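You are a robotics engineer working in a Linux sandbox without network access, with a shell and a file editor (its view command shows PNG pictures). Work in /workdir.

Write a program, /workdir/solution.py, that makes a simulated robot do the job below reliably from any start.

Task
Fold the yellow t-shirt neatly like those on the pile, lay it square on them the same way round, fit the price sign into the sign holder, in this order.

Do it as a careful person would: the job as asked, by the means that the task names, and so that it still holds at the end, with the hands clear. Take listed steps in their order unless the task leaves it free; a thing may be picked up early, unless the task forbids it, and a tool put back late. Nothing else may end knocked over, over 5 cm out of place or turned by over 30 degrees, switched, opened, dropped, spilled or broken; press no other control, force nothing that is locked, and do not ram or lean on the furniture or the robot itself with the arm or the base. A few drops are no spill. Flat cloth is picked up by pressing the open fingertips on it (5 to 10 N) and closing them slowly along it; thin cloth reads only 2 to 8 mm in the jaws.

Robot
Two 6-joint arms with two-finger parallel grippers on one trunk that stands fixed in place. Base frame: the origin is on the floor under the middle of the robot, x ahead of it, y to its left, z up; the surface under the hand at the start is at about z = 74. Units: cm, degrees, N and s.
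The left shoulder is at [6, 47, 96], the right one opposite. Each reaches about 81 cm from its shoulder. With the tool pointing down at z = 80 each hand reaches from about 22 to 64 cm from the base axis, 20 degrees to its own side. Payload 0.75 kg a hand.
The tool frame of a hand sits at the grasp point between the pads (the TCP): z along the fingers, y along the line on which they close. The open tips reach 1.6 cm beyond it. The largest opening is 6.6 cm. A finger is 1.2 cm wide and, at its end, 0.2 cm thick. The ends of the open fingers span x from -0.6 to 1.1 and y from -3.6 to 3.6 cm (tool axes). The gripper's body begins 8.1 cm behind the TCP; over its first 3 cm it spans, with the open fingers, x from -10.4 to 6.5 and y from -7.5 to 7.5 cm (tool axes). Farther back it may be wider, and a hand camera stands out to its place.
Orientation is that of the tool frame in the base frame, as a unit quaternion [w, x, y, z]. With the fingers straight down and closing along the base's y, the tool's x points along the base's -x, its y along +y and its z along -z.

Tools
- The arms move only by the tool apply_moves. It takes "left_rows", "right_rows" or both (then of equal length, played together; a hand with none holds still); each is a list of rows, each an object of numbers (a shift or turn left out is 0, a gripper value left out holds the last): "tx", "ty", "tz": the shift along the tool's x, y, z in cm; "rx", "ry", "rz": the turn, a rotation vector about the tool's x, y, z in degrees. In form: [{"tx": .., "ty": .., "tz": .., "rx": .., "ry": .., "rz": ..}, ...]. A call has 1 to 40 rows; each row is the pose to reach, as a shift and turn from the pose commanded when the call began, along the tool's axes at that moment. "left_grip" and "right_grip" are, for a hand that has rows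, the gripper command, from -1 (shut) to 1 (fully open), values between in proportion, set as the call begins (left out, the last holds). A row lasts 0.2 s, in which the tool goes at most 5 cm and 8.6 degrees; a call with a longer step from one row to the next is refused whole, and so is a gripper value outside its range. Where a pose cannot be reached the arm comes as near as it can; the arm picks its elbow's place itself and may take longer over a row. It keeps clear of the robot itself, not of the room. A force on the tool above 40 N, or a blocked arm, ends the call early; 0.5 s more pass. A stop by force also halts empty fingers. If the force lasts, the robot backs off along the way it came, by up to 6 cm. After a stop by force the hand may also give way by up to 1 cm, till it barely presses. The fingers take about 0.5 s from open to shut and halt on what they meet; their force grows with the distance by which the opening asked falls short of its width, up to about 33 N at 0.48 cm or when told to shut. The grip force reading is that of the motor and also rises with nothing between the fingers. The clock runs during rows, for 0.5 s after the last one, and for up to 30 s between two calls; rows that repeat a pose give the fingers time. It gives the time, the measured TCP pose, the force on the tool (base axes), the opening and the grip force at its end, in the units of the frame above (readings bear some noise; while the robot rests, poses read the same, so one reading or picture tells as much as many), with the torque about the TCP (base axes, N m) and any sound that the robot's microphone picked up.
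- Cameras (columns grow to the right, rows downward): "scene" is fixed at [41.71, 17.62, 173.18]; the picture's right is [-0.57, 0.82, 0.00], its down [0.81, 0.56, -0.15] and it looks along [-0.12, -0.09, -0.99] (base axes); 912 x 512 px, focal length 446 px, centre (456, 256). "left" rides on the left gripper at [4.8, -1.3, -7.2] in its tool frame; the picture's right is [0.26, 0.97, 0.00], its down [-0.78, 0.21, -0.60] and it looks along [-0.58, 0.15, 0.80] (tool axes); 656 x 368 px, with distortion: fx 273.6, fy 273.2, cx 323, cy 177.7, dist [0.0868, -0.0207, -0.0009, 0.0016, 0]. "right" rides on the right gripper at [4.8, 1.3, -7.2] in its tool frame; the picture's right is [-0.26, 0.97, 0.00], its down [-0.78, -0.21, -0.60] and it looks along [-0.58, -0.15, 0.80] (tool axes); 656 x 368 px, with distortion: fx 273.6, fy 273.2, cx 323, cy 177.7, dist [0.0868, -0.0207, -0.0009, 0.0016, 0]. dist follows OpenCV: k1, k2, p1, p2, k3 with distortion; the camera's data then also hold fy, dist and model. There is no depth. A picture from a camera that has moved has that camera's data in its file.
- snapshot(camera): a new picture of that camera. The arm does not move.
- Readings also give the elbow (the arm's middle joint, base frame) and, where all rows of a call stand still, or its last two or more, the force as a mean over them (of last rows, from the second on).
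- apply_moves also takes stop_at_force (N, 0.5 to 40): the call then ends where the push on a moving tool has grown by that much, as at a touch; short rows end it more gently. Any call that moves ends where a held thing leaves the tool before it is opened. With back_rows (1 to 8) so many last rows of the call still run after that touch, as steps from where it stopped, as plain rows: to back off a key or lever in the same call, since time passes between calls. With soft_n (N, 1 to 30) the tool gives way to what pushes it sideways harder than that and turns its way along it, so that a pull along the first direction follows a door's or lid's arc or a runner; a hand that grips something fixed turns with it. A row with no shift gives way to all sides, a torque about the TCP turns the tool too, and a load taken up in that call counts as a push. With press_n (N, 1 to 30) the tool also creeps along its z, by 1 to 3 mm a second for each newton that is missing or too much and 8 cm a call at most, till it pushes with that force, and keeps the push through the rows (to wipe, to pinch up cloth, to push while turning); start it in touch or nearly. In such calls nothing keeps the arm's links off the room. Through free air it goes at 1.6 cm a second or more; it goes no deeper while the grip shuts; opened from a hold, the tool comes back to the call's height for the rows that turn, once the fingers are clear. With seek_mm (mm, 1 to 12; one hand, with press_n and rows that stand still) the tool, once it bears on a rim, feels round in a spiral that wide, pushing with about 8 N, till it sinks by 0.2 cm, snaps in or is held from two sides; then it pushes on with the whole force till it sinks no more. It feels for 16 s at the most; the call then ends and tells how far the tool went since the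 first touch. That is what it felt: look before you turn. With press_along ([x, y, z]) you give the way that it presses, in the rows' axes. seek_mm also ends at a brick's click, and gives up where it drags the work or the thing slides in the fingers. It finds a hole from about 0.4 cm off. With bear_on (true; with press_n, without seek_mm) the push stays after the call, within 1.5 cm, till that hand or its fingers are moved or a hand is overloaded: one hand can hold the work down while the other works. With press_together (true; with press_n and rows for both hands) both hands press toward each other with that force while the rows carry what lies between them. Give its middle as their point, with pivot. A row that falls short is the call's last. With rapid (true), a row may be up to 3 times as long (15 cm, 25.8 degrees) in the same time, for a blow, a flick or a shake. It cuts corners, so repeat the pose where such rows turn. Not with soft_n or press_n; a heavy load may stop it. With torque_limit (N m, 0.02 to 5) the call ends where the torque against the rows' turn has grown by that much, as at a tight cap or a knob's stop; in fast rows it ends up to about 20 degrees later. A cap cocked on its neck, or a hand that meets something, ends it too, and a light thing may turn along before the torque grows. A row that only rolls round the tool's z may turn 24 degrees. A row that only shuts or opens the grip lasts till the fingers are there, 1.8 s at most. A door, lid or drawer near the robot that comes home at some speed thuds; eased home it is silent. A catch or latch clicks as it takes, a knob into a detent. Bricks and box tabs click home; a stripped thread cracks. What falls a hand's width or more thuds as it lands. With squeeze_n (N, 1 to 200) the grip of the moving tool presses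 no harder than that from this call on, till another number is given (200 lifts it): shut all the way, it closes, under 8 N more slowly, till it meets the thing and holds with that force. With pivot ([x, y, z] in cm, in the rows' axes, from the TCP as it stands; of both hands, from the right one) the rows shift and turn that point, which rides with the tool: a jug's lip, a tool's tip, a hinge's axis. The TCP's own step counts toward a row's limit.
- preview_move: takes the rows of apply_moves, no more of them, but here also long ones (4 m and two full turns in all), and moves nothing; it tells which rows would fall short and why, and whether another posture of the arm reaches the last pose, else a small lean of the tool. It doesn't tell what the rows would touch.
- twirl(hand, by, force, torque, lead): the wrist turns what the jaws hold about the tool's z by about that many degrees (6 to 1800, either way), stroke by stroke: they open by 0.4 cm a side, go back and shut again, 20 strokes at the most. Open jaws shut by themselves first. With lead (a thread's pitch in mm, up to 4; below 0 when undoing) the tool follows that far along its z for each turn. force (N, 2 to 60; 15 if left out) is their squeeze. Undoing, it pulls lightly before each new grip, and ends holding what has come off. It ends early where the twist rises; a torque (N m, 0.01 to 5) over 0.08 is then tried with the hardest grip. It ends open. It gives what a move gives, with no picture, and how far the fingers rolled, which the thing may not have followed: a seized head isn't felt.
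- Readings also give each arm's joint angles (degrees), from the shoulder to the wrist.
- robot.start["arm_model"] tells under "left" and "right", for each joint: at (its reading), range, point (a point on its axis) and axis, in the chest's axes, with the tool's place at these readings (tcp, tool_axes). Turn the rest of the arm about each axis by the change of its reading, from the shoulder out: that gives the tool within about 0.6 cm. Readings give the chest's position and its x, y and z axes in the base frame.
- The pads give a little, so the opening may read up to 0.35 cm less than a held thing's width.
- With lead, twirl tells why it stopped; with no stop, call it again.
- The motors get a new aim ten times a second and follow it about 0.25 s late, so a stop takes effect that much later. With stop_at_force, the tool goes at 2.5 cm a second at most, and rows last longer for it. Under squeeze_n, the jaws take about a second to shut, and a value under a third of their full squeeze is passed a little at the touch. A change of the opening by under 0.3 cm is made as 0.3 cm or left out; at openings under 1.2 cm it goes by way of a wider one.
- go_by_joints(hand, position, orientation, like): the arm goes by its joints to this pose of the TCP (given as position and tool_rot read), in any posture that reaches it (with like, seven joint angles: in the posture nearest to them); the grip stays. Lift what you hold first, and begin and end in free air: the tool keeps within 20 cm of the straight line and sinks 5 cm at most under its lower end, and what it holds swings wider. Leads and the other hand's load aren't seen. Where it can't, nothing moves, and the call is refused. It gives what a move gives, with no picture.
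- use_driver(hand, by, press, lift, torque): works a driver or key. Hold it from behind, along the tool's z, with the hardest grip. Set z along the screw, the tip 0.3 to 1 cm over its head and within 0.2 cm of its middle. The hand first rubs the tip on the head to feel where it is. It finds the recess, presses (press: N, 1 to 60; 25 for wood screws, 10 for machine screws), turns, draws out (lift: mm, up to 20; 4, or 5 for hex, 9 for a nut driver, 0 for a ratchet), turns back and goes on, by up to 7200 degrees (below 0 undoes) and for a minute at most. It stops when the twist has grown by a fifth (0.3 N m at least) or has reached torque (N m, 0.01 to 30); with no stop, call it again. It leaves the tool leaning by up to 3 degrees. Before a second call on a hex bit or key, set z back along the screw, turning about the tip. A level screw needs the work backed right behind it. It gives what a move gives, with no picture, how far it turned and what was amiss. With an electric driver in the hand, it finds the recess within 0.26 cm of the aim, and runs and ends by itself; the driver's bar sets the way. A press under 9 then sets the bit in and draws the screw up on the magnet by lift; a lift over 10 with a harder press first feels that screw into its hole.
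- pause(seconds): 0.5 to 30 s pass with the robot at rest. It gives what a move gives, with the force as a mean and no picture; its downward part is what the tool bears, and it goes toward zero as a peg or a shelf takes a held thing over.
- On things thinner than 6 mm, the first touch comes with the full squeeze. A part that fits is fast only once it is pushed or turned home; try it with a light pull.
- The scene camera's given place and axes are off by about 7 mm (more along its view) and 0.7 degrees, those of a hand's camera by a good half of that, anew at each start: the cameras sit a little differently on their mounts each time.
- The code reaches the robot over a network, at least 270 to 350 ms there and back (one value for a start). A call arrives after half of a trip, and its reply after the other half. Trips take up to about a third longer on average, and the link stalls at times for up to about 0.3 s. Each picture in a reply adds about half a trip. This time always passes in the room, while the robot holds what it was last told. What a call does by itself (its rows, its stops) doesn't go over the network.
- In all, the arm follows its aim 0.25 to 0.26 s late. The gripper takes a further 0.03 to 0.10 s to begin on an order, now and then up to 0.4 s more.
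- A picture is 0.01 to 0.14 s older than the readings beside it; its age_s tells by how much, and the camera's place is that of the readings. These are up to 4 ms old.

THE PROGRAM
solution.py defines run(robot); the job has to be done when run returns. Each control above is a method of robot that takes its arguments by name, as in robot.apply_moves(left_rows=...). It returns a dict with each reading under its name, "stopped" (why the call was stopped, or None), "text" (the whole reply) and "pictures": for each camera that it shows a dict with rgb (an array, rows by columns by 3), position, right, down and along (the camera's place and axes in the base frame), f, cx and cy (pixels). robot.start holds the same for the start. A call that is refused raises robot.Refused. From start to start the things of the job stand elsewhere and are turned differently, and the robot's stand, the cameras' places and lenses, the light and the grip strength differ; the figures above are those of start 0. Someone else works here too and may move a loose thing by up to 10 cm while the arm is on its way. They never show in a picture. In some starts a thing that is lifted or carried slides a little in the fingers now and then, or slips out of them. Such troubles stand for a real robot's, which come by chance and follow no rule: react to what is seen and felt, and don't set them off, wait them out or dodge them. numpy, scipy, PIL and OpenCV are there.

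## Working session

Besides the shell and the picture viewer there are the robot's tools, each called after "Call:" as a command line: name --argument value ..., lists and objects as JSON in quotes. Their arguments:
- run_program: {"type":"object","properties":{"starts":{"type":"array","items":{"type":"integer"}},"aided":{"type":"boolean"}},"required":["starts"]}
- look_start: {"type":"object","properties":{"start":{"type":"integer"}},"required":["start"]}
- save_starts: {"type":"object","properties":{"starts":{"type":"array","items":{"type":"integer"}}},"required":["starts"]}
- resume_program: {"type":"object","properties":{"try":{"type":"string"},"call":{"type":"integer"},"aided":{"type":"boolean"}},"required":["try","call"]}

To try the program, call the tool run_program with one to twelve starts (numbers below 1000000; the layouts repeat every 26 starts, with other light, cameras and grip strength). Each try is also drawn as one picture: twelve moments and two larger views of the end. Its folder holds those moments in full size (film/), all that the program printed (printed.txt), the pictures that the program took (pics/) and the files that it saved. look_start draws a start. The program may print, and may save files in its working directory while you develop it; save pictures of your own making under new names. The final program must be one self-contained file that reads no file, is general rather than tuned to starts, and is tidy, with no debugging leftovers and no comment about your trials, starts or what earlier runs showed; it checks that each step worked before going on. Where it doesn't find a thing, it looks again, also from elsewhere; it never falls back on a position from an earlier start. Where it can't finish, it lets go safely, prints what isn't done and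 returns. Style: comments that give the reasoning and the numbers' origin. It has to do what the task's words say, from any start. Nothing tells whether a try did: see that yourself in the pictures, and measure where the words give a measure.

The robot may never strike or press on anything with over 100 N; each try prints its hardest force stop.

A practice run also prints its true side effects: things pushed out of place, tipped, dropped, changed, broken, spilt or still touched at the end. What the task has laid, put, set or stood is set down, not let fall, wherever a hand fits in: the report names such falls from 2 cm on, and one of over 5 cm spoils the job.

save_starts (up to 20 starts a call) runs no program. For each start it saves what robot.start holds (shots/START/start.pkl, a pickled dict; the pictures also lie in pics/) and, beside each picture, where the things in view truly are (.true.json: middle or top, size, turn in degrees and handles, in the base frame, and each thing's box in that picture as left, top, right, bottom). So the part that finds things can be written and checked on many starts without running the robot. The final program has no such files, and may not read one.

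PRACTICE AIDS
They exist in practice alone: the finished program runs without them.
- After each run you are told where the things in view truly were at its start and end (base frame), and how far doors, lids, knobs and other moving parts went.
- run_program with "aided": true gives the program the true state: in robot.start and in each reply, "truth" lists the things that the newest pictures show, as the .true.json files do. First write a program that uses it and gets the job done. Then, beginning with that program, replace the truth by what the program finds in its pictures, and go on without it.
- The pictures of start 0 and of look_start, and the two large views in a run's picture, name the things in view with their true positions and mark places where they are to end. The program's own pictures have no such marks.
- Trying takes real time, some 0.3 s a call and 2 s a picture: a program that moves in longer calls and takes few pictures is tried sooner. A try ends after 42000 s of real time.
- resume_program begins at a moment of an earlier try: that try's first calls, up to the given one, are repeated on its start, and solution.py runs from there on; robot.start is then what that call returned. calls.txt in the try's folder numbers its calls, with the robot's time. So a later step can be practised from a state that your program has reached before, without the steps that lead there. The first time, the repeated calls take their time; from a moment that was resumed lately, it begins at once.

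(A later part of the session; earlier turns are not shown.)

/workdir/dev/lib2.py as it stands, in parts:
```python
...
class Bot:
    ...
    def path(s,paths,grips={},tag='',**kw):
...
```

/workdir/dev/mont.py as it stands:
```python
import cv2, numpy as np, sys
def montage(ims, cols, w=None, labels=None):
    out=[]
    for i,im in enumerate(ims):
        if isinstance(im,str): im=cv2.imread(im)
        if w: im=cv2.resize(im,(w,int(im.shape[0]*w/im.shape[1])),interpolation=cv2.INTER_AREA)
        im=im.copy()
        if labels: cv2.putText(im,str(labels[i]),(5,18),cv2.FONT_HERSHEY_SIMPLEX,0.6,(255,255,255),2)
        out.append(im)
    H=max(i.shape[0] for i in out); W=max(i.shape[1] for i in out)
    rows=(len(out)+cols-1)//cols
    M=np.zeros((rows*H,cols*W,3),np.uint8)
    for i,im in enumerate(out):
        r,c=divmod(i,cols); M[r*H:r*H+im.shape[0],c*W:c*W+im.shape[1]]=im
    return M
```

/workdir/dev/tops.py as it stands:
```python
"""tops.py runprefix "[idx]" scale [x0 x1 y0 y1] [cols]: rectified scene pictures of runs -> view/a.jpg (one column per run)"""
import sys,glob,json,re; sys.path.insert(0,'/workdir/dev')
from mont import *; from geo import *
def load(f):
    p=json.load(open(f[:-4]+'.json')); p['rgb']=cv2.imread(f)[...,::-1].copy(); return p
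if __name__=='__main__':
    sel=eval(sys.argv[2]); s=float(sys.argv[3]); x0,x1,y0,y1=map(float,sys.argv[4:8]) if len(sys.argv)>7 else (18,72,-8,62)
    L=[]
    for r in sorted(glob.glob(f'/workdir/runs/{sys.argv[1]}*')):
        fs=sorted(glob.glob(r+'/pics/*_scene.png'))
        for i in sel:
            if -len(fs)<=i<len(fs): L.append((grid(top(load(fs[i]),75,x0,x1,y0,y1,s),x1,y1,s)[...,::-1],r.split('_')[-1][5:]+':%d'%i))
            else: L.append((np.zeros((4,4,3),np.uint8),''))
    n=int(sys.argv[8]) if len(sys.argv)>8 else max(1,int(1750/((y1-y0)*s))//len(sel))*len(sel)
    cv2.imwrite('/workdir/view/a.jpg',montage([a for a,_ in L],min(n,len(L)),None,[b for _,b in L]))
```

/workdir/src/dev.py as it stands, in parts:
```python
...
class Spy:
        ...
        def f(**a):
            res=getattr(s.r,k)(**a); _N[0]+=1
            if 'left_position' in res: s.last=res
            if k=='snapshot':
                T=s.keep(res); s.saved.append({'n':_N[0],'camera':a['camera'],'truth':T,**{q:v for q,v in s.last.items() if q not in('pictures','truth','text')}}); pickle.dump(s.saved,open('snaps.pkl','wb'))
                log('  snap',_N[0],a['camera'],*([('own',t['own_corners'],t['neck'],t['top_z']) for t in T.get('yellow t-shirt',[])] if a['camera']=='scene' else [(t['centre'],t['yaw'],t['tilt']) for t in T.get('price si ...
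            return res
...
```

```bash
cd /workdir; cat src/p4.py src/p6.py src/dev.py dev/e22.py
```

```text
# ---------------------------------------------------------------- planning

def offsets(heading, aheads, lefts):
    """Offsets in a thing's frame as an array that can be added to many origins at once."""
    points = [way(heading) * ahead + way(heading + 90) * left for ahead in aheads for left in lefts]
    return np.reshape(points, (len(points), -1, 3))


def rotated(points, headings):
    return way(headings) * points[..., :1] + way(headings + 90) * points[..., 1:2]


def follow(pile, contacts, shifts, inertia):
    """The pile's origins and headings at five stages, as a point of it is moved by each shift.

    Moved off its middle it swings round; inertia (cm2) tells how little, as measured.
    """
    headings, stages = np.full(len(shifts), pile.heading), []
    for share in np.linspace(0.2, 1, 5):
        levers = rotated(contacts, headings)
        headings = headings + np.degrees(np.cross(levers, shifts / 5)[:, 2] / (inertia + np.sum(levers ** 2, 1)))
        stages.append((pile.to_base(contacts) + shifts * share - rotated(contacts, headings), headings))
    return stages


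class Stroke(NamedTuple):
    """A straight move of one hand that takes the pile along, to that place."""
    hand: str
    start: np.ndarray
    shift: np.ndarray
    heading: float
    pile: Place


class Room:
    """The table and what stands on it: tells where the shirt can be laid and pinched."""
    GRID = np.stack(np.meshgrid(np.arange(20.0, 72), np.arange(-25.0, 52), 0.0, indexing="ij"), -1).reshape(-1, 3)

    def __init__(self, view, holder, sign, pile):
        self.holder, (self.sign, self.sign_stands), self.pile = holder, sign, pile
        table = table_top(view)
        self.edge = Chart.POINTS[table][:, 0].min()
        self.unseen = ~view.sees(Chart.POINTS + UP * TABLE)
        self.off_table = ~table & ~self.unseen
        cloth = ndimage.binary_dilation(ndimage.binary_fill_holes(Chart.of(view, "cloth", TABLE) > 0.5), iterations=8)
        clutter = table & ~cloth & (Chart.of(view, "table", TABLE) < 0.3) & (self.to_pile(Chart.POINTS) > 2)
        clutter &= (self.to_holder(Chart.POINTS) > 3) & (self.to_sign(Chart.POINTS) > 4)
        clutter = ndimage.binary_opening(clutter, iterations=5)
        self.gaps = ndimage.distance_transform_edt(~clutter) * Chart.STEP if clutter.any() else np.full(table.shape, 99.0)

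    def with_things(self, **places):
        room = copy.copy(self)
        vars(room).update(places)
        return room

    def to_pile(self, points):
        return self.pile.outside(points, PILE_LONG, PILE_WIDE)

    def to_holder(self, points):
        return self.holder.outside(points, HOLDER_LONG, HOLDER_WIDE)

    def to_sign(self, points):
        return np.linalg.norm((points - self.sign.origin)[..., :2], axis=-1) - SIGN_WIDE / 2

    def to_clutter(self, points):
        return Chart.read(self.gaps, points)

    def height(self, points, margin=0.0):
        """The top of whatever is at these points, or within the margin of them."""
        return np.select([self.to_clutter(points) <= margin, self.to_sign(points) < margin,
                          self.to_pile(points) < margin, self.to_holder(points) < margin],
                         [TABLE + 10, TABLE + SIGN_HIGH, PILE_TOP, HOLDER_TOP], TABLE)

    def pinch_room(self, hand, points):
        """The room to spare (cm) for a pinch at these points; below 0 there is none."""
        surface = np.where(self.to_pile(points) < 0, PILE_TOP, TABLE)
        out = distance(hand, points)
        back = (SHOULDER[hand] - points) * vec(1, 1, 0) / out[..., None]
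        best = -9.0
        for tilt in (0, 20, 30, 40, 47):
            sin, cos = np.sin(np.radians(tilt)), np.cos(np.radians(tilt))
            z = surface + TIP * cos + 0.5 * sin
            spare = reach(z, tilt) + TIP * sin - out - 1.3
            for behind in (8.1, 11.1):            # the gripper's body, 6.5 cm deep, must clear things
                under = points + back * ((behind + TIP) * sin + 6.5 * cos)
                spare = np.where(z + behind * cos - 6.5 * sin < self.height(under, 2.5) + 1, -9, spare)
            best = np.maximum(best, spare)
        return np.minimum.reduce([best, np.abs(self.to_pile(points)) - 3.5, self.to_holder(points) - 4.5,
                                  self.to_sign(points) - 8, self.to_clutter(points) - 6,
                                  points[..., 0] - self.edge - 3, out - 24])

    def heap_place(self):
        """Where the heap's right sleeve should be pinched, with the heap to the left of it."""
        body = self.GRID + offsets(0, (-7, 7), (7, 14, 21))
        spare = np.minimum.reduce([self.pinch_room("right", self.GRID), self.pinch_room("left", self.GRID + way(80) * 21),
                                   self.to_pile(self.GRID) - 3.5, self.to_pile(body).min(0),
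                                   self.to_holder(body).min(0), body[..., 0].min(0) - self.edge])
        cost = np.linalg.norm(self.GRID - vec(self.edge + 12, 14, 0), axis=1) - 5 * np.minimum(spare, 3)
        return self.GRID[(cost + 30 * Chart.read(self.unseen, body).mean(0)).argmin()]

    def flat_place(self):
        """The cost of the best place for the spread shirt, and that place: the middle of its hem."""
        right_room = np.minimum(self.pinch_room("right", self.GRID), self.to_pile(self.GRID) - 3.5)
        seams, right_room, options = self.GRID[right_room > -2], right_room[right_room > -2], []
        for heading in range(-75, 21, 5):
            u, v = way(heading), way(heading + 90)
            hem = seams + v * SEAM - u * HALF
            body = hem + offsets(heading, (0, 7, 14, 22), (-16, -8, 0, 8, 16))
            overhang = self.edge - body[..., 0].min(0)
            spare = np.minimum.reduce([
                right_room, self.pinch_room("left", seams + 2 * SEAM * v), self.to_pile(body).min(0) - 1,
                self.to_holder(body).min(0) - 1, 8 - overhang, hem[:, 0] - self.edge - 3, body[..., 0].min(0) - 22,
                self.to_clutter(hem + offsets(heading, (0, 16, 32), (-20, 0, 20))).min(0) - 2,
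                self.to_sign(hem + offsets(heading, (22, 31), (-SLEEVE, -10, 0))).min(0) - 8,
                reach(108) - 1 - distance("right", hem - 3 * u - SLEEVE * v),
                reach(82) - distance("left", hem + 30 * u + SLEEVE * v)])
            cost = (-3 * np.minimum(spare, 2.5) - 10 * np.minimum(spare, 0) + 0.5 * np.maximum(overhang, 0)
                    + 6 * Chart.read(self.unseen, body).mean(0) + abs(heading) / 30)
            options.append((cost.min(), heading, Place(hem[cost.argmin()], heading)))
        return min(options)[::2]

    def doubled_cost(self):
        """How near the doubled shirt comes to other things as it is laid on the pile."""
        swept = Place(self.pile(*DOUBLED), self.pile.heading).to_base(combinations((-2, 8, 16, 24), range(-24, 25, 4), [0]))
        return 3 * max(3 - self.to_sign(swept).min(), 0) + max(1 - self.to_clutter(swept).min(), 0)

    @staticmethod
    def lay_cost(origins, headings):
        """How ill the hands would reach a pile at these places, to lay the shirt on it."""
        def spare(hand, ahead, left, longest):
            return longest - distance(hand, origins + rotated(vec(DOUBLED[0] + ahead, left), headings))

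        spares = [spare("left", TRAIL, DOUBLED[1] + SEAM, reach(101)), spare("right", TRAIL, DOUBLED[1] - SEAM, reach(104))]
        for hand, along in (("right", FAR_PINCH), ("left", NEAR_PINCH)):
            spares += [spare(hand, along, -8, reach(83, 55)), spare(hand, along, 11, reach(96.5)), spare(hand, along, -5, reach(116))]
        # An arm that comes along the crease is in the other hand's way.
        crossing = bearing("right", origins + rotated(vec(6, -CREASE), headings)) - headings
        least = np.minimum.reduce(spares)
        return np.maximum(1.5 - least, 0) + 6 * np.maximum(-least, 0) + np.maximum(22 - crossing, 0) ** 2 / 20

    def keeps_clear(self, stages):
        """Whether the pile passes these stages without meeting anything or leaving the table."""
        def gaps(origins, headings):
            rim = origins + np.vstack([offsets(headings, np.linspace(-11.4, 11.4, 9), (-9.4, 9.4)),
                                       offsets(headings, (-11.4, 11.4), np.linspace(-7, 7, 7))])
            return np.minimum.reduce([self.to_holder(rim), self.to_sign(rim) - 2, self.to_clutter(rim) - 1]).min(0)

        least = min(0.6, gaps(self.pile.origin, self.pile.heading)[0])
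        origins, headings = stages[-1]
        on_table = ~Chart.read(self.off_table, origins + offsets(headings, (-8, 8), (-6, 6))).any(0)
        return on_table & np.all([gaps(*stage) >= least for stage in stages], 0)

    def push_home(self, home):
        """The push on a side of the pile that brings it nearest to its home, or None.

        The fingers slide along a side with little friction, so pushes are square to it and short.
        """
        normals, asides, lengths = combinations((0, -90, 90), np.arange(-6, 6.1, 1), range(2, 8)).T
        inward, levers = self.pile.heading + normals, way(normals + 90) * asides[:, None]
        starts = self.pile.to_base(levers - way(normals) * vec(PILE_LONG, PILE_WIDE, 0) / 2)
        shifts = way(inward) * lengths[:, None]
        stages = follow(self.pile, levers, shifts, 75)
        origins, headings = stages[-1]
        misses = np.hypot(np.linalg.norm(origins - home.origin, axis=1), wrap(headings - home.heading) / 6)
        free, options = self.keeps_clear(stages), []
        for hand in HANDS:
            # The gripper's body clears the packet if it points at the side to within 35 degrees.
            tool = inward + np.clip(wrap(bearing(hand, starts) - inward), -35, 35)
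            behind = starts - way(tool) * vec(3, 7, 12)[:, None, None]
            good = free & (distance(hand, starts + shifts - 15 * way(tool)) < 57.5) & (np.abs(wrap(tool - bearing(hand, starts))) < 45)
            good &= (self.to_holder(behind[0]) > 1.5) & (self.to_sign(behind).min(0) > 6) & (self.to_clutter(behind).min(0) > 7)
            cost = np.where(good, misses + np.abs(asides) / 10, np.inf)
            k = cost.argmin()
            options.append((cost[k], Stroke(hand, starts[k], shifts[k], tool[k], Place(origins[k], headings[k]))))
        cost, stroke = min(options, key=lambda option: option[0])
        return stroke if cost < np.hypot(*home.gap(self.pile) / vec(1, 6)) - 0.3 else None

    def return_cost(self, home):
        """Grows with the number of pushes that take the pile home from here."""
        room = self
        for count in range(5):
            if home.near(room.pile, *MAY_STAY):
                return 1.2 * count
            stroke = room.push_home(home)
            if stroke is None:
                break
            room = room.with_things(pile=stroke.pile)
        return 30

    def plan(self, home):
        """The cost of the best plan, and its drag of the pile or None."""
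        table = combinations(range(-6, 7, 3), (-5, -2.5, 0, 2.5, 5), [0], np.arange(-18, 5, 1.5), np.arange(-21, 19, 1.5), [0])
        contacts, shifts = table[:, :3], table[:, 3:]
        stages, starts = follow(self.pile, contacts, shifts, 144), self.pile.to_base(contacts)
        origins, headings = stages[-1]
        outs = np.array([np.maximum(distance(hand, starts), distance(hand, starts + shifts)) for hand in HANDS])
        away = np.maximum(np.linalg.norm(origins - home.origin, axis=1) / MAY_STAY[0], np.abs(wrap(headings - home.heading)) / MAY_STAY[1])
        effort = (2 + 0.2 * np.linalg.norm(shifts, axis=1) + 0.15 * np.linalg.norm(contacts, axis=1) + 1.5 * (away > 0.85)
                  + 2 * np.maximum(outs.min(0) - 72, 0) + 99 * ~self.keeps_clear(stages))
        costs, plans = effort + self.lay_cost(origins, headings), [(self.lay_cost(self.pile.origin, self.pile.heading), None)]
        for _ in range(6):
            k = costs.argmin()
            hand = HANDS[outs[:, k].argmin()]
            plans.append((costs[k], Stroke(hand, starts[k], shifts[k], bearing(hand, starts[k]), Place(origins[k], headings[k]))))
            costs[np.linalg.norm(origins - origins[k], axis=1) < 3] = np.inf
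        rated = []
        for cost, stroke in plans:
            room = self.with_things(pile=stroke.pile) if stroke else self
            rated.append((cost + room.flat_place()[0] + room.doubled_cost() + room.return_cost(home), stroke))
        return min(rated, key=lambda plan: plan[0])

    def sign_aside(self):
        """A place for the sign that is out of the way: at the table's edge, to the holder's right."""
        return Place(vec(self.edge + 4.5, self.holder.origin[1] - 12, 0), self.holder.heading)

    # ------------------------------------------------------------ the sign

    def sign_grip(self, place):
        """The tool's turn for a sign at that place: in its plane, tipped just enough for the holder."""
        holder = self.room.holder
        tilt = next((tilt for tilt in range(0, 45, 5) if posture("right", holder(0, 0, 85), aim(holder.heading, tilt))[0] > 1), 45)
        return aim(nearest_turn(place.heading, holder.heading), tilt)

    def close_view(self, place):
        """The right hand's view of a place, from where its open fingers frame it."""
        turn = self.sign_grip(place)
        point = at(place.origin, 84.5) + 2 * unit(at(turn.apply([1, 0, 0]), 0))
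        if np.linalg.norm(self.arms.pose("right")[0] - point) > 25:
            self.arms.go("right", leaned("right", at(point, 95), turn))
        self.arms.go("right", leaned("right", point + UP * 3, turn), jaws=6.6)
        self.arms.settle("right", (point, turn), tries=1, step=2, hold=1)
        return self.hand_view("right")

    def refine(self, look, place):
        """A small thing's place as seen from close by, to a millimetre or two; None if it isn't there."""
        view = self.close_view(place)
        guesses = [Place(place(ahead, left), place.heading) for ahead in np.arange(-2, 2.1) for left in np.arange(-2, 2.1, 0.5)]
        found = fit(view, look, guesses, (0.6, 0.3, 0.15))
        seen, contrast = look[0].match(view, found, 0.3)
        log('REFINE', place, found, seen, contrast)  #DEV
        return found if seen > 0.5 and contrast > 0.4 else None

    def pick_sign(self):
        """Take the standing sign by its top. Gives its place, and its foot and turn in the tool's frame."""
        arms, room = self.arms, self.room
        for count in range(6):
            sign = self.refine(SIGN_LOOK, room.sign) if room.sign_stands else None
            if sign is not None:
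                turn = self.sign_grip(sign)
                arms.settle("right", (sign(0, 0, 81.5), turn), tries=1, step=2, jaws=4)
                arms.go("right", (arms.aimed["right"][0] - UP * 3.1, turn), step=1.5)
                for _ in range(2):
                    arms.go("right", (arms.aimed["right"][0] + 0.8 * (sign(0, 0, 78.4) - arms.pose("right")[0]), turn), hold=1)
                arms.set_jaws({"right": 0})
                if self.holds_sign():
                    point, turn = arms.pose("right")
                    upright = aim(heading_of(turn.apply([0, 1, 0])) - 90)
                    foot = sign(0, 0, TABLE) - point
                    foot -= upright.apply([0, 1, 0]) * (foot @ upright.apply([0, 1, 0]))     # the jaws centre it
                    return sign, turn.inv().apply(foot), turn.inv() * upright
                self.release(["right"], 5)
            self.find_sign_again()
        raise Trouble("the sign cannot be picked up")

    def holds_sign(self):
        return 0.7 < self.arms.opening("right") < 1.6

    def find_sign_again(self):
        room = self.room
        room.sign, room.sign_stands = self.find("sign", lambda view: find_sign(view, room.holder),
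                                                room.sign.origin, room.holder(-10), room.holder(10))

    def sign_pose(self, place, z, grip, lean=Rot.identity()):
        """The tool's pose that puts the held sign's foot at that place and height."""
        foot, upright = grip
        turn = lean * aim(nearest_turn(place.heading, self.room.holder.heading)) * upright.inv()
        return at(place.origin, z) - turn.apply(foot), turn

    def raise_sign(self):
        """Lift the sign just clear of the holder, so that it can't fall far."""
        point, turn = self.arms.aimed["right"]
        self.arms.go("right", (point + UP * 4.5, turn), step=2.5)

    def set_sign_down(self, place, grip):
        arms = self.arms
        arms.go("right", self.sign_pose(place, HOLDER_TOP + 2, grip), step=3)
        arms.settle("right", self.sign_pose(place, TABLE + 0.8, grip), tries=1, step=1.5)
        arms.play({"right": [arms.aimed["right"]] * 5}, **arms.pressing("right", 3))
        self.release(["right"], 5)

    def move_sign(self, place):
        """Stand the sign at another place on the table."""
        for _ in range(3):
            _, *grip = self.pick_sign()
            self.raise_sign()
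            self.set_sign_down(place, grip)
            self.room.sign = place
            self.find_sign_again()
            if np.linalg.norm(self.room.sign.origin - place.origin) < 4:
                return

    def insert_sign(self, slot, grip):
        """Lead the sign into the slot by one corner, which finds it from half a slot's width off.
        True if it has sunk to the slot's floor."""
        arms = self.arms

        def pose(ahead, left, z, lean):
            lean = Rot.from_rotvec(-lean * (10 * slot.left + 7 * slot.ahead), degrees=True)
            return self.sign_pose(Place(slot(ahead, left), slot.heading), z, grip, lean)

        arms.settle("right", pose(0.5, -0.6, HOLDER_TOP + 1.3, 1), tries=2, step=3)
        if not self.holds_sign():
            return False
        arms.play({"right": [arms.aimed["right"]] * 8}, **arms.pressing("right", 4))
        for ahead, left, lean in ((0.5, 0.7, 1), (-0.3, 0.4, 1), (0, 0, 0)):
            point, turn = pose(ahead, left, 0, lean)
            arms.go("right", (at(point, arms.aimed["right"][0][2]), turn), step=0.2, hold=4, **arms.pressing("right", 4))
        arms.play({"right": [arms.aimed["right"]] * 5}, **arms.pressing("right", 8))
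        point, turn = arms.pose("right")
        log('FOOT', point + turn.apply(grip[0]))  #DEV
        return self.holds_sign() and (point + turn.apply(grip[0]))[2] < (SLOT_FLOOR + HOLDER_TOP) / 2

    def fit_sign(self):
        room = self.room
        for _ in range(4):
            slot = self.refine(HOLDER_LOOK, room.holder) or room.holder
            sign, *grip = self.pick_sign()
            self.raise_sign()
            if self.insert_sign(slot, grip):
                self.release(["right"], 5)
                self.close_view(slot)  #DEV
                self.arms.park()
                return
            if self.holds_sign():
                self.raise_sign()
                self.set_sign_down(sign, grip)
            self.find_sign_again()
        raise Trouble("the sign does not go into its holder")

import time, pickle, sys
_F=open('log.txt','w'); _T0=time.time(); _N=[0]
def log(*a): print(*[np.round(x,2) if isinstance(x,(np.ndarray,float)) else x for x in a],file=_F,flush=True)
Place.__repr__=lambda s:'(%.1f %.1f h%.1f)'%(s.origin[0],s.origin[1],s.heading)
def _note(s,hands):
    L=s.reply; f=sys._getframe(1)
    while isinstance(f.f_locals.get('self'),Arms) and f.f_code.co_name not in('park',): f=f.f_back
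    extra=[l[:150] for l in L['text'].split('\n') if l and not l.startswith(('clock','left_','right_','chest','stops so far')) and 'joints allow' not in l]
    log(f"[{_N[0]} {f.f_code.co_name} t={L['clock']} w={time.time()-_T0:.0f}]",' | '.join(f"{h[0]} {np.round(L[h+'_position'],1)} e{np.round(s.lag(h),1)} F{np.round(L[h+'_ft_force']).astype(int)} o{L[h+'_opening']} g{L[h+'_grip_force']} q{np.round(L[h+'_joint angles'][3:]).astype(int)}" for h in hands),extra or '')
Arms.note=_note
def balls(q): return np.array([(0,0,.8,q[0]),(0,0,-2,q[1]),(0,0,-5,q[2])]+[(0,y,-q[3],q[4]) for y in np.linspace(-q[5],q[5],5)]+[(-q[6],y,-q[7],q[8]) for y in(-1,1)]+[(-5,0,-11,q[9]),(q[10],0,-q[11],q[12])]+[(0,0,-z,q[13]) for z in(13,16,19,22)])
BS=[balls([.8,1.5,2.2,9.5,2,5.5,8.2,8.5,2.5,2,4.5,9,2,3.]),balls([0.8,1.2,2.1,8.4,1.5,5.1,8.4,11.,1.2,1.9,4.2,9.,1.7,4.9])]
def gap(a,b):
    return min((np.linalg.norm((a[0]+a[1].apply(B[:,:3]))[:,None]-(b[0]+b[1].apply(B[:,:3])),axis=-1)-B[:,3][:,None]-B[:,3]).min() for B in BS)
_play=Arms.play
def play(self,rows,*a,**k):
    for h,p in rows.items():
        m=min(posture(h,*q)[0] for q in p)
        if m<0: log('   REACH',_N[0]+1,h,round(m,1))
    n=len(next(iter(rows.values()))); g=[gap(*[rows[h][i] if h in rows else self.aimed[h] for h in HANDS]) for i in range(0,n,2)]
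    if min(g)<1: log('   GAP',_N[0]+1,round(min(g),1),int(np.argmin(g))*2,n)
    return _play(self,rows,*a,**k)
Arms.play=play
TRUTH={}
class Spy:
    def __init__(s,r): s.r=r; s.start=r.start; s.Refused=r.Refused; s.keep(r.start); s.saved=[]; s.last=r.start
    def keep(s,res):
        T={}
        for t in res.get('truth') or []: T.setdefault(t['name'],[]).append(t)
        TRUTH.update(T); return T
    def __getattr__(s,k):
        def f(**a):
            res=getattr(s.r,k)(**a); _N[0]+=1
            if 'left_position' in res: s.last=res
            if k=='snapshot':
                T=s.keep(res); s.saved.append({'n':_N[0],'camera':a['camera'],'truth':T,**{q:v for q,v in s.last.items() if q not in('pictures','truth','text')}}); pickle.dump(s.saved,open('snaps.pkl','wb'))
                log('  snap',_N[0],a['camera'],*([('own',t['own_corners'],t['neck'],t['top_z']) for t in T.get('yellow t-shirt',[])] if a['camera']=='scene' else [(t['centre'],t['yaw'],t['tilt']) for t in T.get('price sign',[])]),*[(t['centre'][:2],t['yaw']+90) for t in T.get('folded yellow t-shirt',[])])
            return res
        return f
def run(robot):
    try: main(Spy(robot))
    except Exception as e:
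        import traceback; log(traceback.format_exc()); print('EXC',repr(e)[:200])
PRESS=6
def grip_test(self,hand):
    a=self.arms
    if a.reply[hand+'_grip_force']<15 and a.opening(hand)>HELD:
        g=[(a.opening(hand),a.reply[hand+'_grip_force'])]
        a.set_jaws({hand:0},squeeze_n=GT.setdefault(hand,40)); g.append((a.opening(hand),a.reply[hand+'_grip_force']))
        log('GRIP',hand,g)
GT={}
Job.grip_test=grip_test
def cheat(self,spots,cloth):
    t=TRUTH.get('yellow t-shirt')
    if t:
        o=np.array(t[0]['own_corners'])*vec(1,1,0); log('TIPS %.1f %.1f'%(np.linalg.norm(spots['right']-o[2]),np.linalg.norm(spots['left']-o[3])))
    return spots
Job.cheat=cheat
def state(j,tag,P=None):
    v=next(j.views()); t=TRUTH['yellow t-shirt'][0]; log('STATE',tag,t)
    if P: log('   REL',P.to_own(np.array(t['own_corners']+[t['neck']]+t['corners']))[:,:2].ravel().round(1).tolist())
    return v
def main(robot):
    global PRESS
    j=Job(robot); j.arms.park(); j.calibrate(); j.survey(); room=j.room
    PRESS=12 if int(j.home.origin[0]*10)%2 else 6; log('PRESS',PRESS)
    cost,stroke=room.plan(j.home)
    if room.with_things(sign=room.sign_aside()).plan(j.home)[0]<cost-4:
        j.move_sign(room.sign_aside()); cost,stroke=room.plan(j.home)
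    if stroke: j.place_heap(stroke.pile)
    j.bring_pile()
    try:
        hem=j.spread(); fold=j.double(hem); j.lay(fold)
        v=state(j,'laid',room.pile); log('STACK',room.pile,find_pile(v,room.pile,STACK_LOOK))
    except Trouble as e:
        log('TROUBLE',e); print(e); j.arms.set_jaws(dict.fromkeys(HANDS,4)); j.arms.park()
```

```bash
cd /workdir; cat dev/tag.py; ls runs/031_start24 runs/031_start24/pics | head -80; grep -n "" runs/031_start24/log.txt | sed -n '/double/,$p' | cut -c1-260
```

```text
"""tag.py run "starts" "PATTERN@k;PATTERN@k+d" scale x0 x1 y0 y1 [cols] [z]: scene picture last taken before the k-th line matching PATTERN (d pictures later)"""
import sys,glob,re; sys.path.insert(0,'/workdir/dev')
from tops import *
run=sys.argv[1]; s=float(sys.argv[4]); x0,x1,y0,y1=map(float,sys.argv[5:9]); L=[]; specs=sys.argv[3].split(';'); z=float(sys.argv[10]) if len(sys.argv)>10 else 75
for n in sys.argv[2].split():
    d=f'/workdir/runs/{run}_start{n}'; fs=sorted(glob.glob(d+'/pics/*_scene.png')); lines=open(d+'/log.txt').read().split('\n')
    cnt=np.cumsum([bool(re.match(r'  snap \d+ scene',l)) for l in lines]); off=len(fs)-1-cnt[-1]
    for sp in specs:
        pat,k=sp.split('@'); k,_,dd=k.partition(':'); hits=[i for i,l in enumerate(lines) if re.search(pat,l)] if pat else [len(lines)-1]
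        try: i=cnt[hits[int(k)]]+off+int(dd or 0); L.append((grid(top(load(fs[i]),z,x0,x1,y0,y1,s),x1,y1,s)[...,::-1],n+':'+fs[i][-13:-10]))
        except IndexError: L.append((np.zeros((4,4,3),np.uint8),''))
cv2.imwrite('/workdir/view/a.jpg',montage([a for a,_ in L],int(sys.argv[9]) if len(sys.argv)>9 else len(specs),None,[b for _,b in L]))
runs/031_start24:
calls.txt
film
film.png
log.txt
pics
printed.txt
snaps.pkl
solution.py

runs/031_start24/pics:
000_left.json
000_left.png
000_right.json
000_right.png
000_scene.json
000_scene.png
003_scene.json
003_scene.png
006_scene.json
006_scene.png
008_scene.json
008_scene.png
010_scene.json
010_scene.png
012_scene.json
012_scene.png
017_scene.json
017_scene.png
018_scene.json
018_scene.png
019_scene.json
019_scene.png
025_right.json
025_right.png
045_scene.json
045_scene.png
046_scene.json
046_scene.png
048_scene.json
048_scene.png
058_scene.json
058_scene.png
061_scene.json
061_scene.png
071_scene.json
071_scene.png
072_scene.json
072_scene.png
075_scene.json
075_scene.png
089_scene.json
089_scene.png
094_scene.json
094_scene.png
102_scene.json
102_scene.png
104_scene.json
104_scene.png
118_scene.json
118_scene.png
126_scene.json
126_scene.png
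128_scene.json
128_scene.png
145_right.json
145_right.png
146_scene.json
146_scene.png
148_scene.json
148_scene.png
149_left.json
149_left.png
152_scene.json
152_scene.png
155_scene.json
155_scene.png
161_scene.json
161_scene.png
```

```bash
cd /workdir; grep -n "" runs/031_start24/log.txt | sed -n '/DOUBLED PLAN/,$p' | cut -c1-250; python3 dev/tag.py 031 "24 12 3 16" "^DOUBLED \(@0;^MISS@0:1;^MISS@1:1;^STATE laid@0" 8 38 78 -26 20 4 79
```

```text
116:DOUBLED PLAN (43.5 0.7 h1.6)
117:[96 carry t=180.3 w=935] l [ 65.1  31.7 107.3] e[ 0.6 -0.  -3.6] F[-1  1 -2] o0.41 g5.2 q[35  0 80 71] | r [ 49.   10.2 109.2] e[ 0.2  0.7 -4.5] F[ 0  0 -2] o0.29 g33.3 q[35 -2 42  0] 
118:[97 carry t=183.6 w=972] l [ 70.2  15.2 108.4] e[ 0.   0.2 -1.4] F[-7  5 -3] o0.41 g5.2 q[ 36   0  42 110] | r [ 70.6 -11.6 110.4] e[-0.1  0.1 -1.5] F[-6 -4 -2] o0.27 g32.6 q[37 -2 29  0] 
119:  snap 98 scene ('own', [[71.4, 14.6, 87.4], [69.9, -8.0, 90.2], [69.8, -11.9, 94.7], [71.8, 18.3, 93.8]], [72.7, 0.3, 88.3], 110.9) ([56.2, -5.0], 2.0) ([56.0, -4.6], 0.0)
120:[99 carry t=188.7 w=1034] l [43.7 14.6 77.4] e[-0.4  0.4 -2.4] F[ 4 -3 -2] o0.39 g5.1 q[ 78   0  60 110] | r [ 44.8 -12.9  80.1] e[-0.1 -0.2 -1.7] F[4 3 2] o0.27 g33.4 q[90 -2 41  0] 
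121:[100 release t=189.9 w=1060] l [43.7 14.7 77.4] e[-0.5  0.4 -2.3] F[ 5 -4 -2] o3.49 g0.1 q[ 78   0  60 110] | r [ 44.5 -13.   79.9] e[-0.4 -0.3 -1.9] F[ 2  2 -1] o3.49 g0.1 q[90 -2 41  0] 
122:[101 release t=191.4 w=1079] l [43.7 14.7 85.8] e[-0.4  0.4 -2.9] F[ 0  0 -2] o3.49 g0.0 q[ 74   0  72 110] | r [ 44.4 -13.2  88. ] e[-0.6 -0.4 -2.8] F[ 0  0 -1] o3.49 g0.0 q[86 -2 54  0] 
123:[102 park t=192.6 w=1080] l [44.  14.4 93. ] e[-0.1  0.1 -3. ] F[ 0  1 -4] o3.49 g0.0 q[ 66   0  84 110] | r [ 44.5 -13.   93.1] e[-0.5 -0.2 -2.9] F[ 0  0 -1] o3.49 g0.0 q[80 -2 62  0] 
124:[103 park t=195.0 w=1081] l [ 32.6  61.8 109.2] e[ 0.5  0.1 -0.8] F[4 3 1] o3.49 g0.1 q[94  0 96  1] 
125:[104 park t=197.4 w=1083] r [ 32.3 -62.2 109.2] e[ 0.4 -0.2 -0.8] F[ 3 -2  1] o3.49 g0.0 q[94 -2 96  0] 
126:  snap 105 scene ('own', [[62.0, 16.2, 74.7], [63.2, -8.1, 78.3], [56.2, -15.5, 74.1], [55.4, 18.2, 74.1]], [63.3, 2.5, 79.0], 80.4)
127:DOUBLED (43.5 0.7 h1.6) (42.0 2.4 h1.6) [-1.39  1.73] 2.37 1.0 0.5426343
128:[106 hover t=203.1 w=1088] r [61.6 -6.3 92. ] e[-0.2 -0.4 -1. ] F[-5 -3 -1] o3.49 g0.0 q[34 -2 58  0] | l [44.2 -6.2 92. ] e[-0.1  0.9 -1. ] F[-6  8  0] o3.49 g0.1 q[40  0 64  0] ['left hand out of reach, approached as far as the arm can: row 21 
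129:  snap 107 scene ('own', [[62.0, 16.2, 74.7], [63.2, -8.1, 78.3], [56.2, -15.5, 74.1], [55.4, 18.2, 74.1]], [63.3, 2.5, 79.0], 80.4) ([56.1, -5.0], 2.0) ([56.0, -4.6], 0.0)
130:DISTURBED 0.0
131:[108 pinch t=206.3 w=1091] r [61.4 -6.1 82.9] e[0.4 0.3 0.4] F[2 2 0] o4.98 g0.0 q[49 -4 38  4] | l [43.4 -7.2 83. ] e[ 0.2 -0.4  0.7] F[ 0 -1  2] o4.0 g0.1 q[ 56 -48  48  79] 
132:[109 pinch t=207.7 w=1101] r [61.  -6.3 80.8] e[0.4 0.3 0.4] F[0 0 1] o4.98 g0.2 q[52 -4 35  4] | l [43.3 -6.9 80.9] e[ 0.2 -0.6  0.7] F[ 0 -1  1] o4.0 g0.0 q[ 58 -50  46  82] 
133:[110 pinch t=209.5 w=1130] r [61.1 -6.2 80.2] e[ 0.5  0.4 -0.2] F[-4 -3  8] o4.98 g0.1 q[52 -5 33  4] 
134:[111 pinch t=212.0 w=1183] r [61.3 -6.2 80.1] e[ 0.2 -0.1 -0.2] F[-1 -2  6] o1.12 g1.4 q[52 -4 33  4] 
135:[112 pinch t=213.6 w=1219] r [61.3 -6.2 80. ] e[0.  0.1 0.3] F[-1 -2  9] o0.37 g33.0 q[52 -4 32  4] 
136:[113 pinch t=215.4 w=1262] l [43.2 -6.7 79.1] e[ 0.1 -0.4 -1.1] F[-1  4  3] o4.0 g0.2 q[ 58 -52  45  84] 
137:[114 pinch t=217.7 w=1317] l [43.1 -6.7 77.9] e[-0.1 -0.1 -1.2] F[-2  5  4] o1.29 g0.1 q[ 58 -53  44  86] 
138:[115 pinch t=218.8 w=1340] l [43.2 -6.7 77.7] e[ 0.  -0.   0.1] F[-1  2  1] o0.0 g25.2 q[ 58 -53  44  86] 
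139:[116 pinch t=220.6 w=1381] l [44.3 -6.9 82.6] e[-0.1 -0.2  0.3] F[0 1 1] o4.0 g0.1 q[ 55 -48  47  77] 
140:[117 pinch t=222.0 w=1409] l [44.5 -6.7 80.4] e[-0.1 -0.2  0.2] F[-1  1  2] o4.0 g0.1 q[ 55 -49  45  79] 
141:[118 pinch t=223.9 w=1452] l [44.6 -6.8 80.1] e[ 0.  -0.2 -0.1] F[-6  7  8] o4.03 g1.3 q[ 55 -50  45  80] 
142:[119 pinch t=225.7 w=1512] l [44.6 -6.8 79.9] e[-0.  -0.  -0.2] F[-4  8  7] o1.24 g1.3 q[ 55 -50  45  80] 
143:[120 pinch t=227.2 w=1560] l [44.6 -6.9 79.8] e[-0.  -0.1  0.2] F[-5  8  8] o0.2 g32.6 q[ 55 -50  45  80] 
144:[121 carry t=229.7 w=1624] l [44.4 -6.3 88.8] e[-0.   0.3 -3.5] F[ 5 -6 -1] o0.19 g33.5 q[76  1 16 40] | r [61.2 -5.6 88.2] e[-0.6 -0.2 -4.4] F[-1  0 -2] o0.37 g33.8 q[37 -2 54  2] 
145:  snap 122 right ([56.3, -4.9], 1.0) ([56.0, -4.5], -2.0)
146:  snap 123 scene ('own', [[60.5, 13.7, 74.7], [62.8, -6.4, 84.4], [56.7, -15.1, 76.1], [53.1, 15.5, 74.1]], [63.2, 0.9, 82.1], 88.4) ([56.3, -4.9], 1.0) ([56.0, -4.5], -2.0)
147:[124 carry t=234.1 w=1721] l [ 47.7  -9.  118.3] e[ 1.2  0.8 -1.3] F[-3  8 -6] o0.19 g33.0 q[35  0 40 41] | r [ 64.4  -7.6 115.6] e[ 0.5  1.  -4. ] F[-2  1  0] o0.36 g33.1 q[35 -2 40 -1] 
148:  snap 125 scene ('own', [[66.1, -8.0, 91.4], [66.8, -7.9, 110.3], [56.7, -12.4, 102.2], [54.7, -5.3, 84.9]], [66.9, -5.4, 108.1], 118.2) ([56.3, -4.9], 1.0) ([56.0, -4.5], -2.0)
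149:  snap 126 left ([56.3, -4.9], 1.0) ([56.0, -4.5], -2.0)
150:[127 carry t=238.9 w=1799] l [46.3  6.3 94.7] e[ 0.3  0.2 -2.5] F[ 5 -4  0] o0.19 g33.1 q[97  2 15 31] | r [62.8  7.7 96.7] e[-0.3  0.1 -2. ] F[-6 -5  0] o0.36 g32.7 q[33  0  4  6] 
151:[128 lay t=239.9 w=1822] l [46.3  6.5 95. ] e[ 0.5  0.6 -3. ] F[ 3  0 -2] o0.19 g33.0 q[97  1 16 32] | r [62.9  7.8 96. ] e[-0.5  0.4 -1.7] F[-6 -5  0] o0.36 g32.7 q[33  0  4  6] 
152:MISS [ 0.24  0.42 -0.67] [-0.23  0.23  0.32]
153:  snap 129 scene ('own', [[70.0, 1.7, 76.4], [66.6, 7.7, 91.5], [59.1, 5.5, 80.6], [61.5, -5.7, 78.3]], [67.2, 10.4, 89.9], 97.1) ([56.3, -4.9], 1.0) ([56.0, -4.5], -2.0)
154:[130 carry t=243.3 w=1897] l [ 46.8 -11.4  83.5] e[ 0.3  0.5 -1. ] F[-4  7  1] o0.19 g33.2 q[57  1 17 41] | r [ 63.1 -10.7  81. ] e[-0.8  0.  -3.3] F[ 5  5 -1] o0.36 g32.8 q[52 -2 38 -3] 
155:[131 lay t=244.3 w=1920] l [ 46.6 -11.7  82.1] e[ 0.3  0.7 -1.1] F[-3  7  2] o0.19 g32.8 q[55  0 17 42] | r [ 63.7 -10.8  82.1] e[-1.   0.  -3.1] F[-4 -2  0] o0.36 g33.1 q[49 -1 40 -4] 
156:MISS [0.06 0.19 0.08] [-0.29 -0.01  0.14]
157:  snap 132 scene ('own', [[66.2, 6.2, 75.2], [64.7, -10.8, 78.3], [56.8, -0.8, 79.1], [62.7, -3.4, 78.3]], [66.5, -3.6, 78.9], 82.3) ([56.3, -4.9], 1.0) ([56.0, -4.5], -2.0)
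158:[133 release t=246.9 w=1971] l [ 46.8 -11.7  82.1] e[ 0.5  0.6 -1.1] F[ 3 -4  0] o2.48 g0.1 q[55  0 16 43] | r [ 63.9 -10.9  82.4] e[-0.9 -0.1 -2.8] F[-3 -2 -2] o2.45 g0.0 q[49 -1 41 -4] 
159:[134 release t=248.5 w=1991] l [ 46.2 -11.9  87.7] e[-0.1  0.5 -4.5] F[ 0  1 -4] o2.48 g0.1 q[52  1 27 42] | r [ 64.3 -10.9  89.8] e[-0.5 -0.  -4.4] F[ 0 -1 -2] o2.45 g0.1 q[38 -1 54 -4] 
160:[135 park t=249.5 w=1992] l [ 46.3 -12.   91.6] e[ 0.   0.4 -4.4] F[-1  1 -1] o2.48 g0.1 q[49  0 32 43] | r [ 64.5 -10.8  92. ] e[-0.3  0.  -4. ] F[-2  0 -2] o2.45 g0.0 q[34 -1 58 -4] 
161:[136 park t=252.2 w=1994] l [ 32.6  62.  109.1] e[ 0.6  0.3 -0.9] F[4 2 0] o2.48 g0.0 q[94  0 96  1] 
162:[137 park t=254.4 w=1995] r [ 32.5 -62.2 109.2] e[ 0.6 -0.2 -0.8] F[ 3 -2  1] o2.45 g0.0 q[94 -2 96  0] 
163:  snap 138 scene ('own', [[66.2, 5.6, 74.8], [64.9, -10.7, 78.3], [56.9, -0.8, 79.1], [62.7, -3.4, 78.3]], [66.6, -3.4, 78.9], 81.8)
164:STATE laid {'name': 'yellow t-shirt', 'centre': [56.0, -4.0, 79.4], 'corners': [[46.2, -13.0, 80.0], [65.0, -13.4, 79.3], [65.4, 8.0, 76.6], [45.1, 1.2, 79.5]], 'top_z': 81.8, 'own_corners': [[66.2, 5.6, 74.8], [64.9, -10.7, 78.3], [56.9, -0.8, 7
165:   REL [11.2, 9.6, 9.4, -6.7, 1.7, 3.4, 7.4, 0.7, 11.3, 0.6, -9.3, -8.5, 9.5, -9.4, 10.4, 12.0, -10.0, 5.8]
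166:STACK (55.3 -4.3 h1.6) (55.1 -4.2 h-2.3)
```

View /workdir/view/a.jpg

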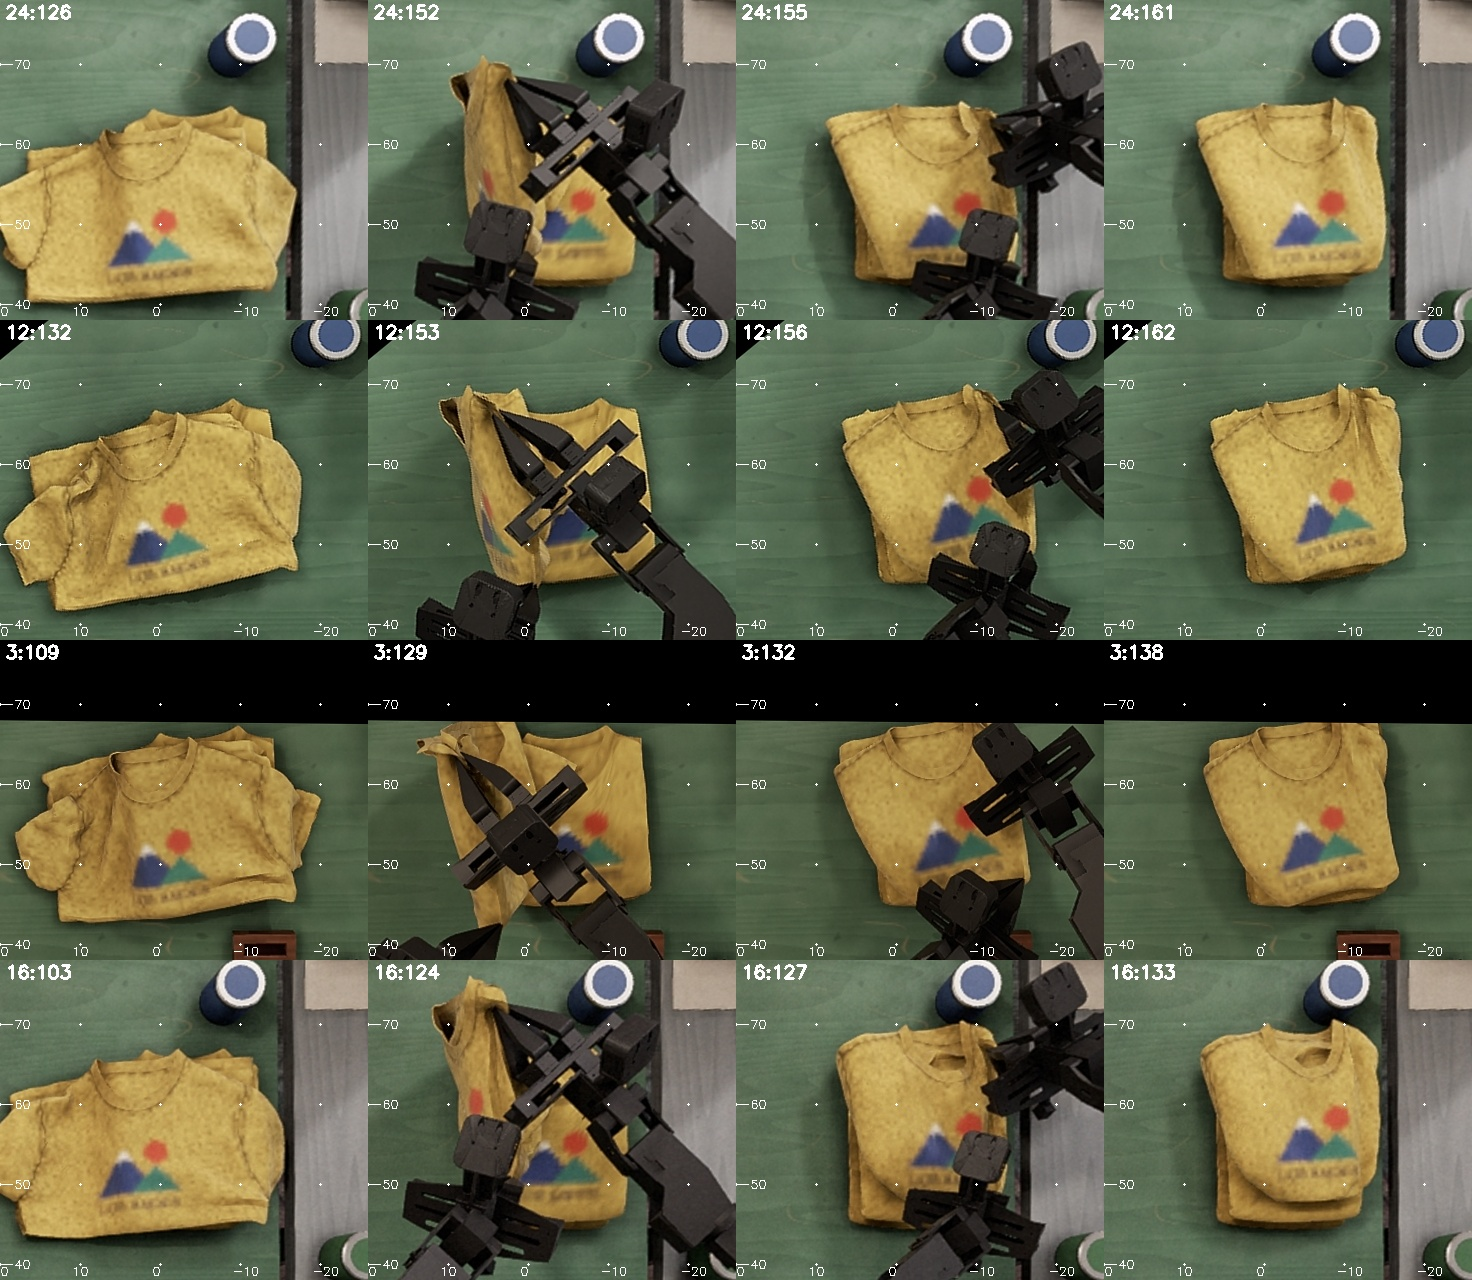

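```bash
cd /workdir; cat dev/hang.py; cat dev/tops.py; for s in 24 12 3 16; do ls runs/031_start$s/pics/*left.png runs/031_start$s/pics/*right.png | tail -n 12 | tr '\n' ' '; echo; done
```

```text
"""hang.py run starts: right view, left view after first lift, scene + left view in the hang"""
import sys,glob,cv2,numpy as np; sys.path.insert(0,'/workdir/dev')
from tops import montage
run=sys.argv[1]; L=[];N=[]
for n in sys.argv[2].split():
    d=f'/workdir/runs/{run}_start{n}/pics/'; fs=sorted(glob.glob(d+'*.png'))
    i=max(k for k,f in enumerate(fs) if f.endswith('_left.png'))
    for f in (fs[i-4],fs[i-3],fs[i]):
        L.append(cv2.resize(cv2.imread(f),(525,294))); N.append(n+':'+f[-13:-4])
cv2.imwrite('/workdir/view/a.jpg',montage(L,3,None,N))
"""tops.py runprefix "[idx]" scale [x0 x1 y0 y1] [cols]: rectified scene pictures of runs -> view/a.jpg (one column per run)"""
import sys,glob,json,re; sys.path.insert(0,'/workdir/dev')
from mont import *; from geo import *
def load(f):
    p=json.load(open(f[:-4]+'.json')); p['rgb']=cv2.imread(f)[...,::-1].copy(); return p
if __name__=='__main__':
    sel=eval(sys.argv[2]); s=float(sys.argv[3]); x0,x1,y0,y1=map(float,sys.argv[4:8]) if len(sys.argv)>7 else (18,72,-8,62)
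    L=[]
    for r in sorted(glob.glob(f'/workdir/runs/{sys.argv[1]}*')):
        fs=sorted(glob.glob(r+'/pics/*_scene.png'))
        for i in sel:
            if -len(fs)<=i<len(fs): L.append((grid(top(load(fs[i]),75,x0,x1,y0,y1,s),x1,y1,s)[...,::-1],r.split('_')[-1][5:]+':%d'%i))
            else: L.append((np.zeros((4,4,3),np.uint8),''))
    n=int(sys.argv[8]) if len(sys.argv)>8 else max(1,int(1750/((y1-y0)*s))//len(sel))*len(sel)
    cv2.imwrite('/workdir/view/a.jpg',montage([a for a,_ in L],min(n,len(L)),None,[b for _,b in L]))
runs/031_start24/pics/000_left.png runs/031_start24/pics/000_right.png runs/031_start24/pics/025_right.png runs/031_start24/pics/145_right.png runs/031_start24/pics/149_left.png 
runs/031_start12/pics/000_left.png runs/031_start12/pics/000_right.png runs/031_start12/pics/026_right.png runs/031_start12/pics/049_left.png runs/031_start12/pics/146_right.png runs/031_start12/pics/150_left.png 
runs/031_start3/pics/000_left.png runs/031_start3/pics/000_right.png runs/031_start3/pics/024_left.png runs/031_start3/pics/122_right.png runs/031_start3/pics/126_left.png 
runs/031_start16/pics/000_left.png runs/031_start16/pics/000_right.png runs/031_start16/pics/117_right.png runs/031_start16/pics/121_left.png 
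```

```bash
cd /workdir; python3 - <<'E'
import sys,glob; sys.path.insert(0,'dev')
import cv2,numpy as np
L=[]
for s in (24,12,3,16):
    d=f'runs/031_start{s}/pics/'
    l=sorted(glob.glob(d+'*_left.png'))[-1]; n=int(l[-12:-9])
    sc=[f for f in sorted(glob.glob(d+'*_scene.png')) if int(f[-13:-10])<n][-1]
    a=cv2.imread(l); b=cv2.imread(sc); b=cv2.resize(b,(656,368))
    L.append(np.hstack([a,b]))
cv2.imwrite('view/a.jpg',np.vstack(L))
E
```

```text
(no output)
```

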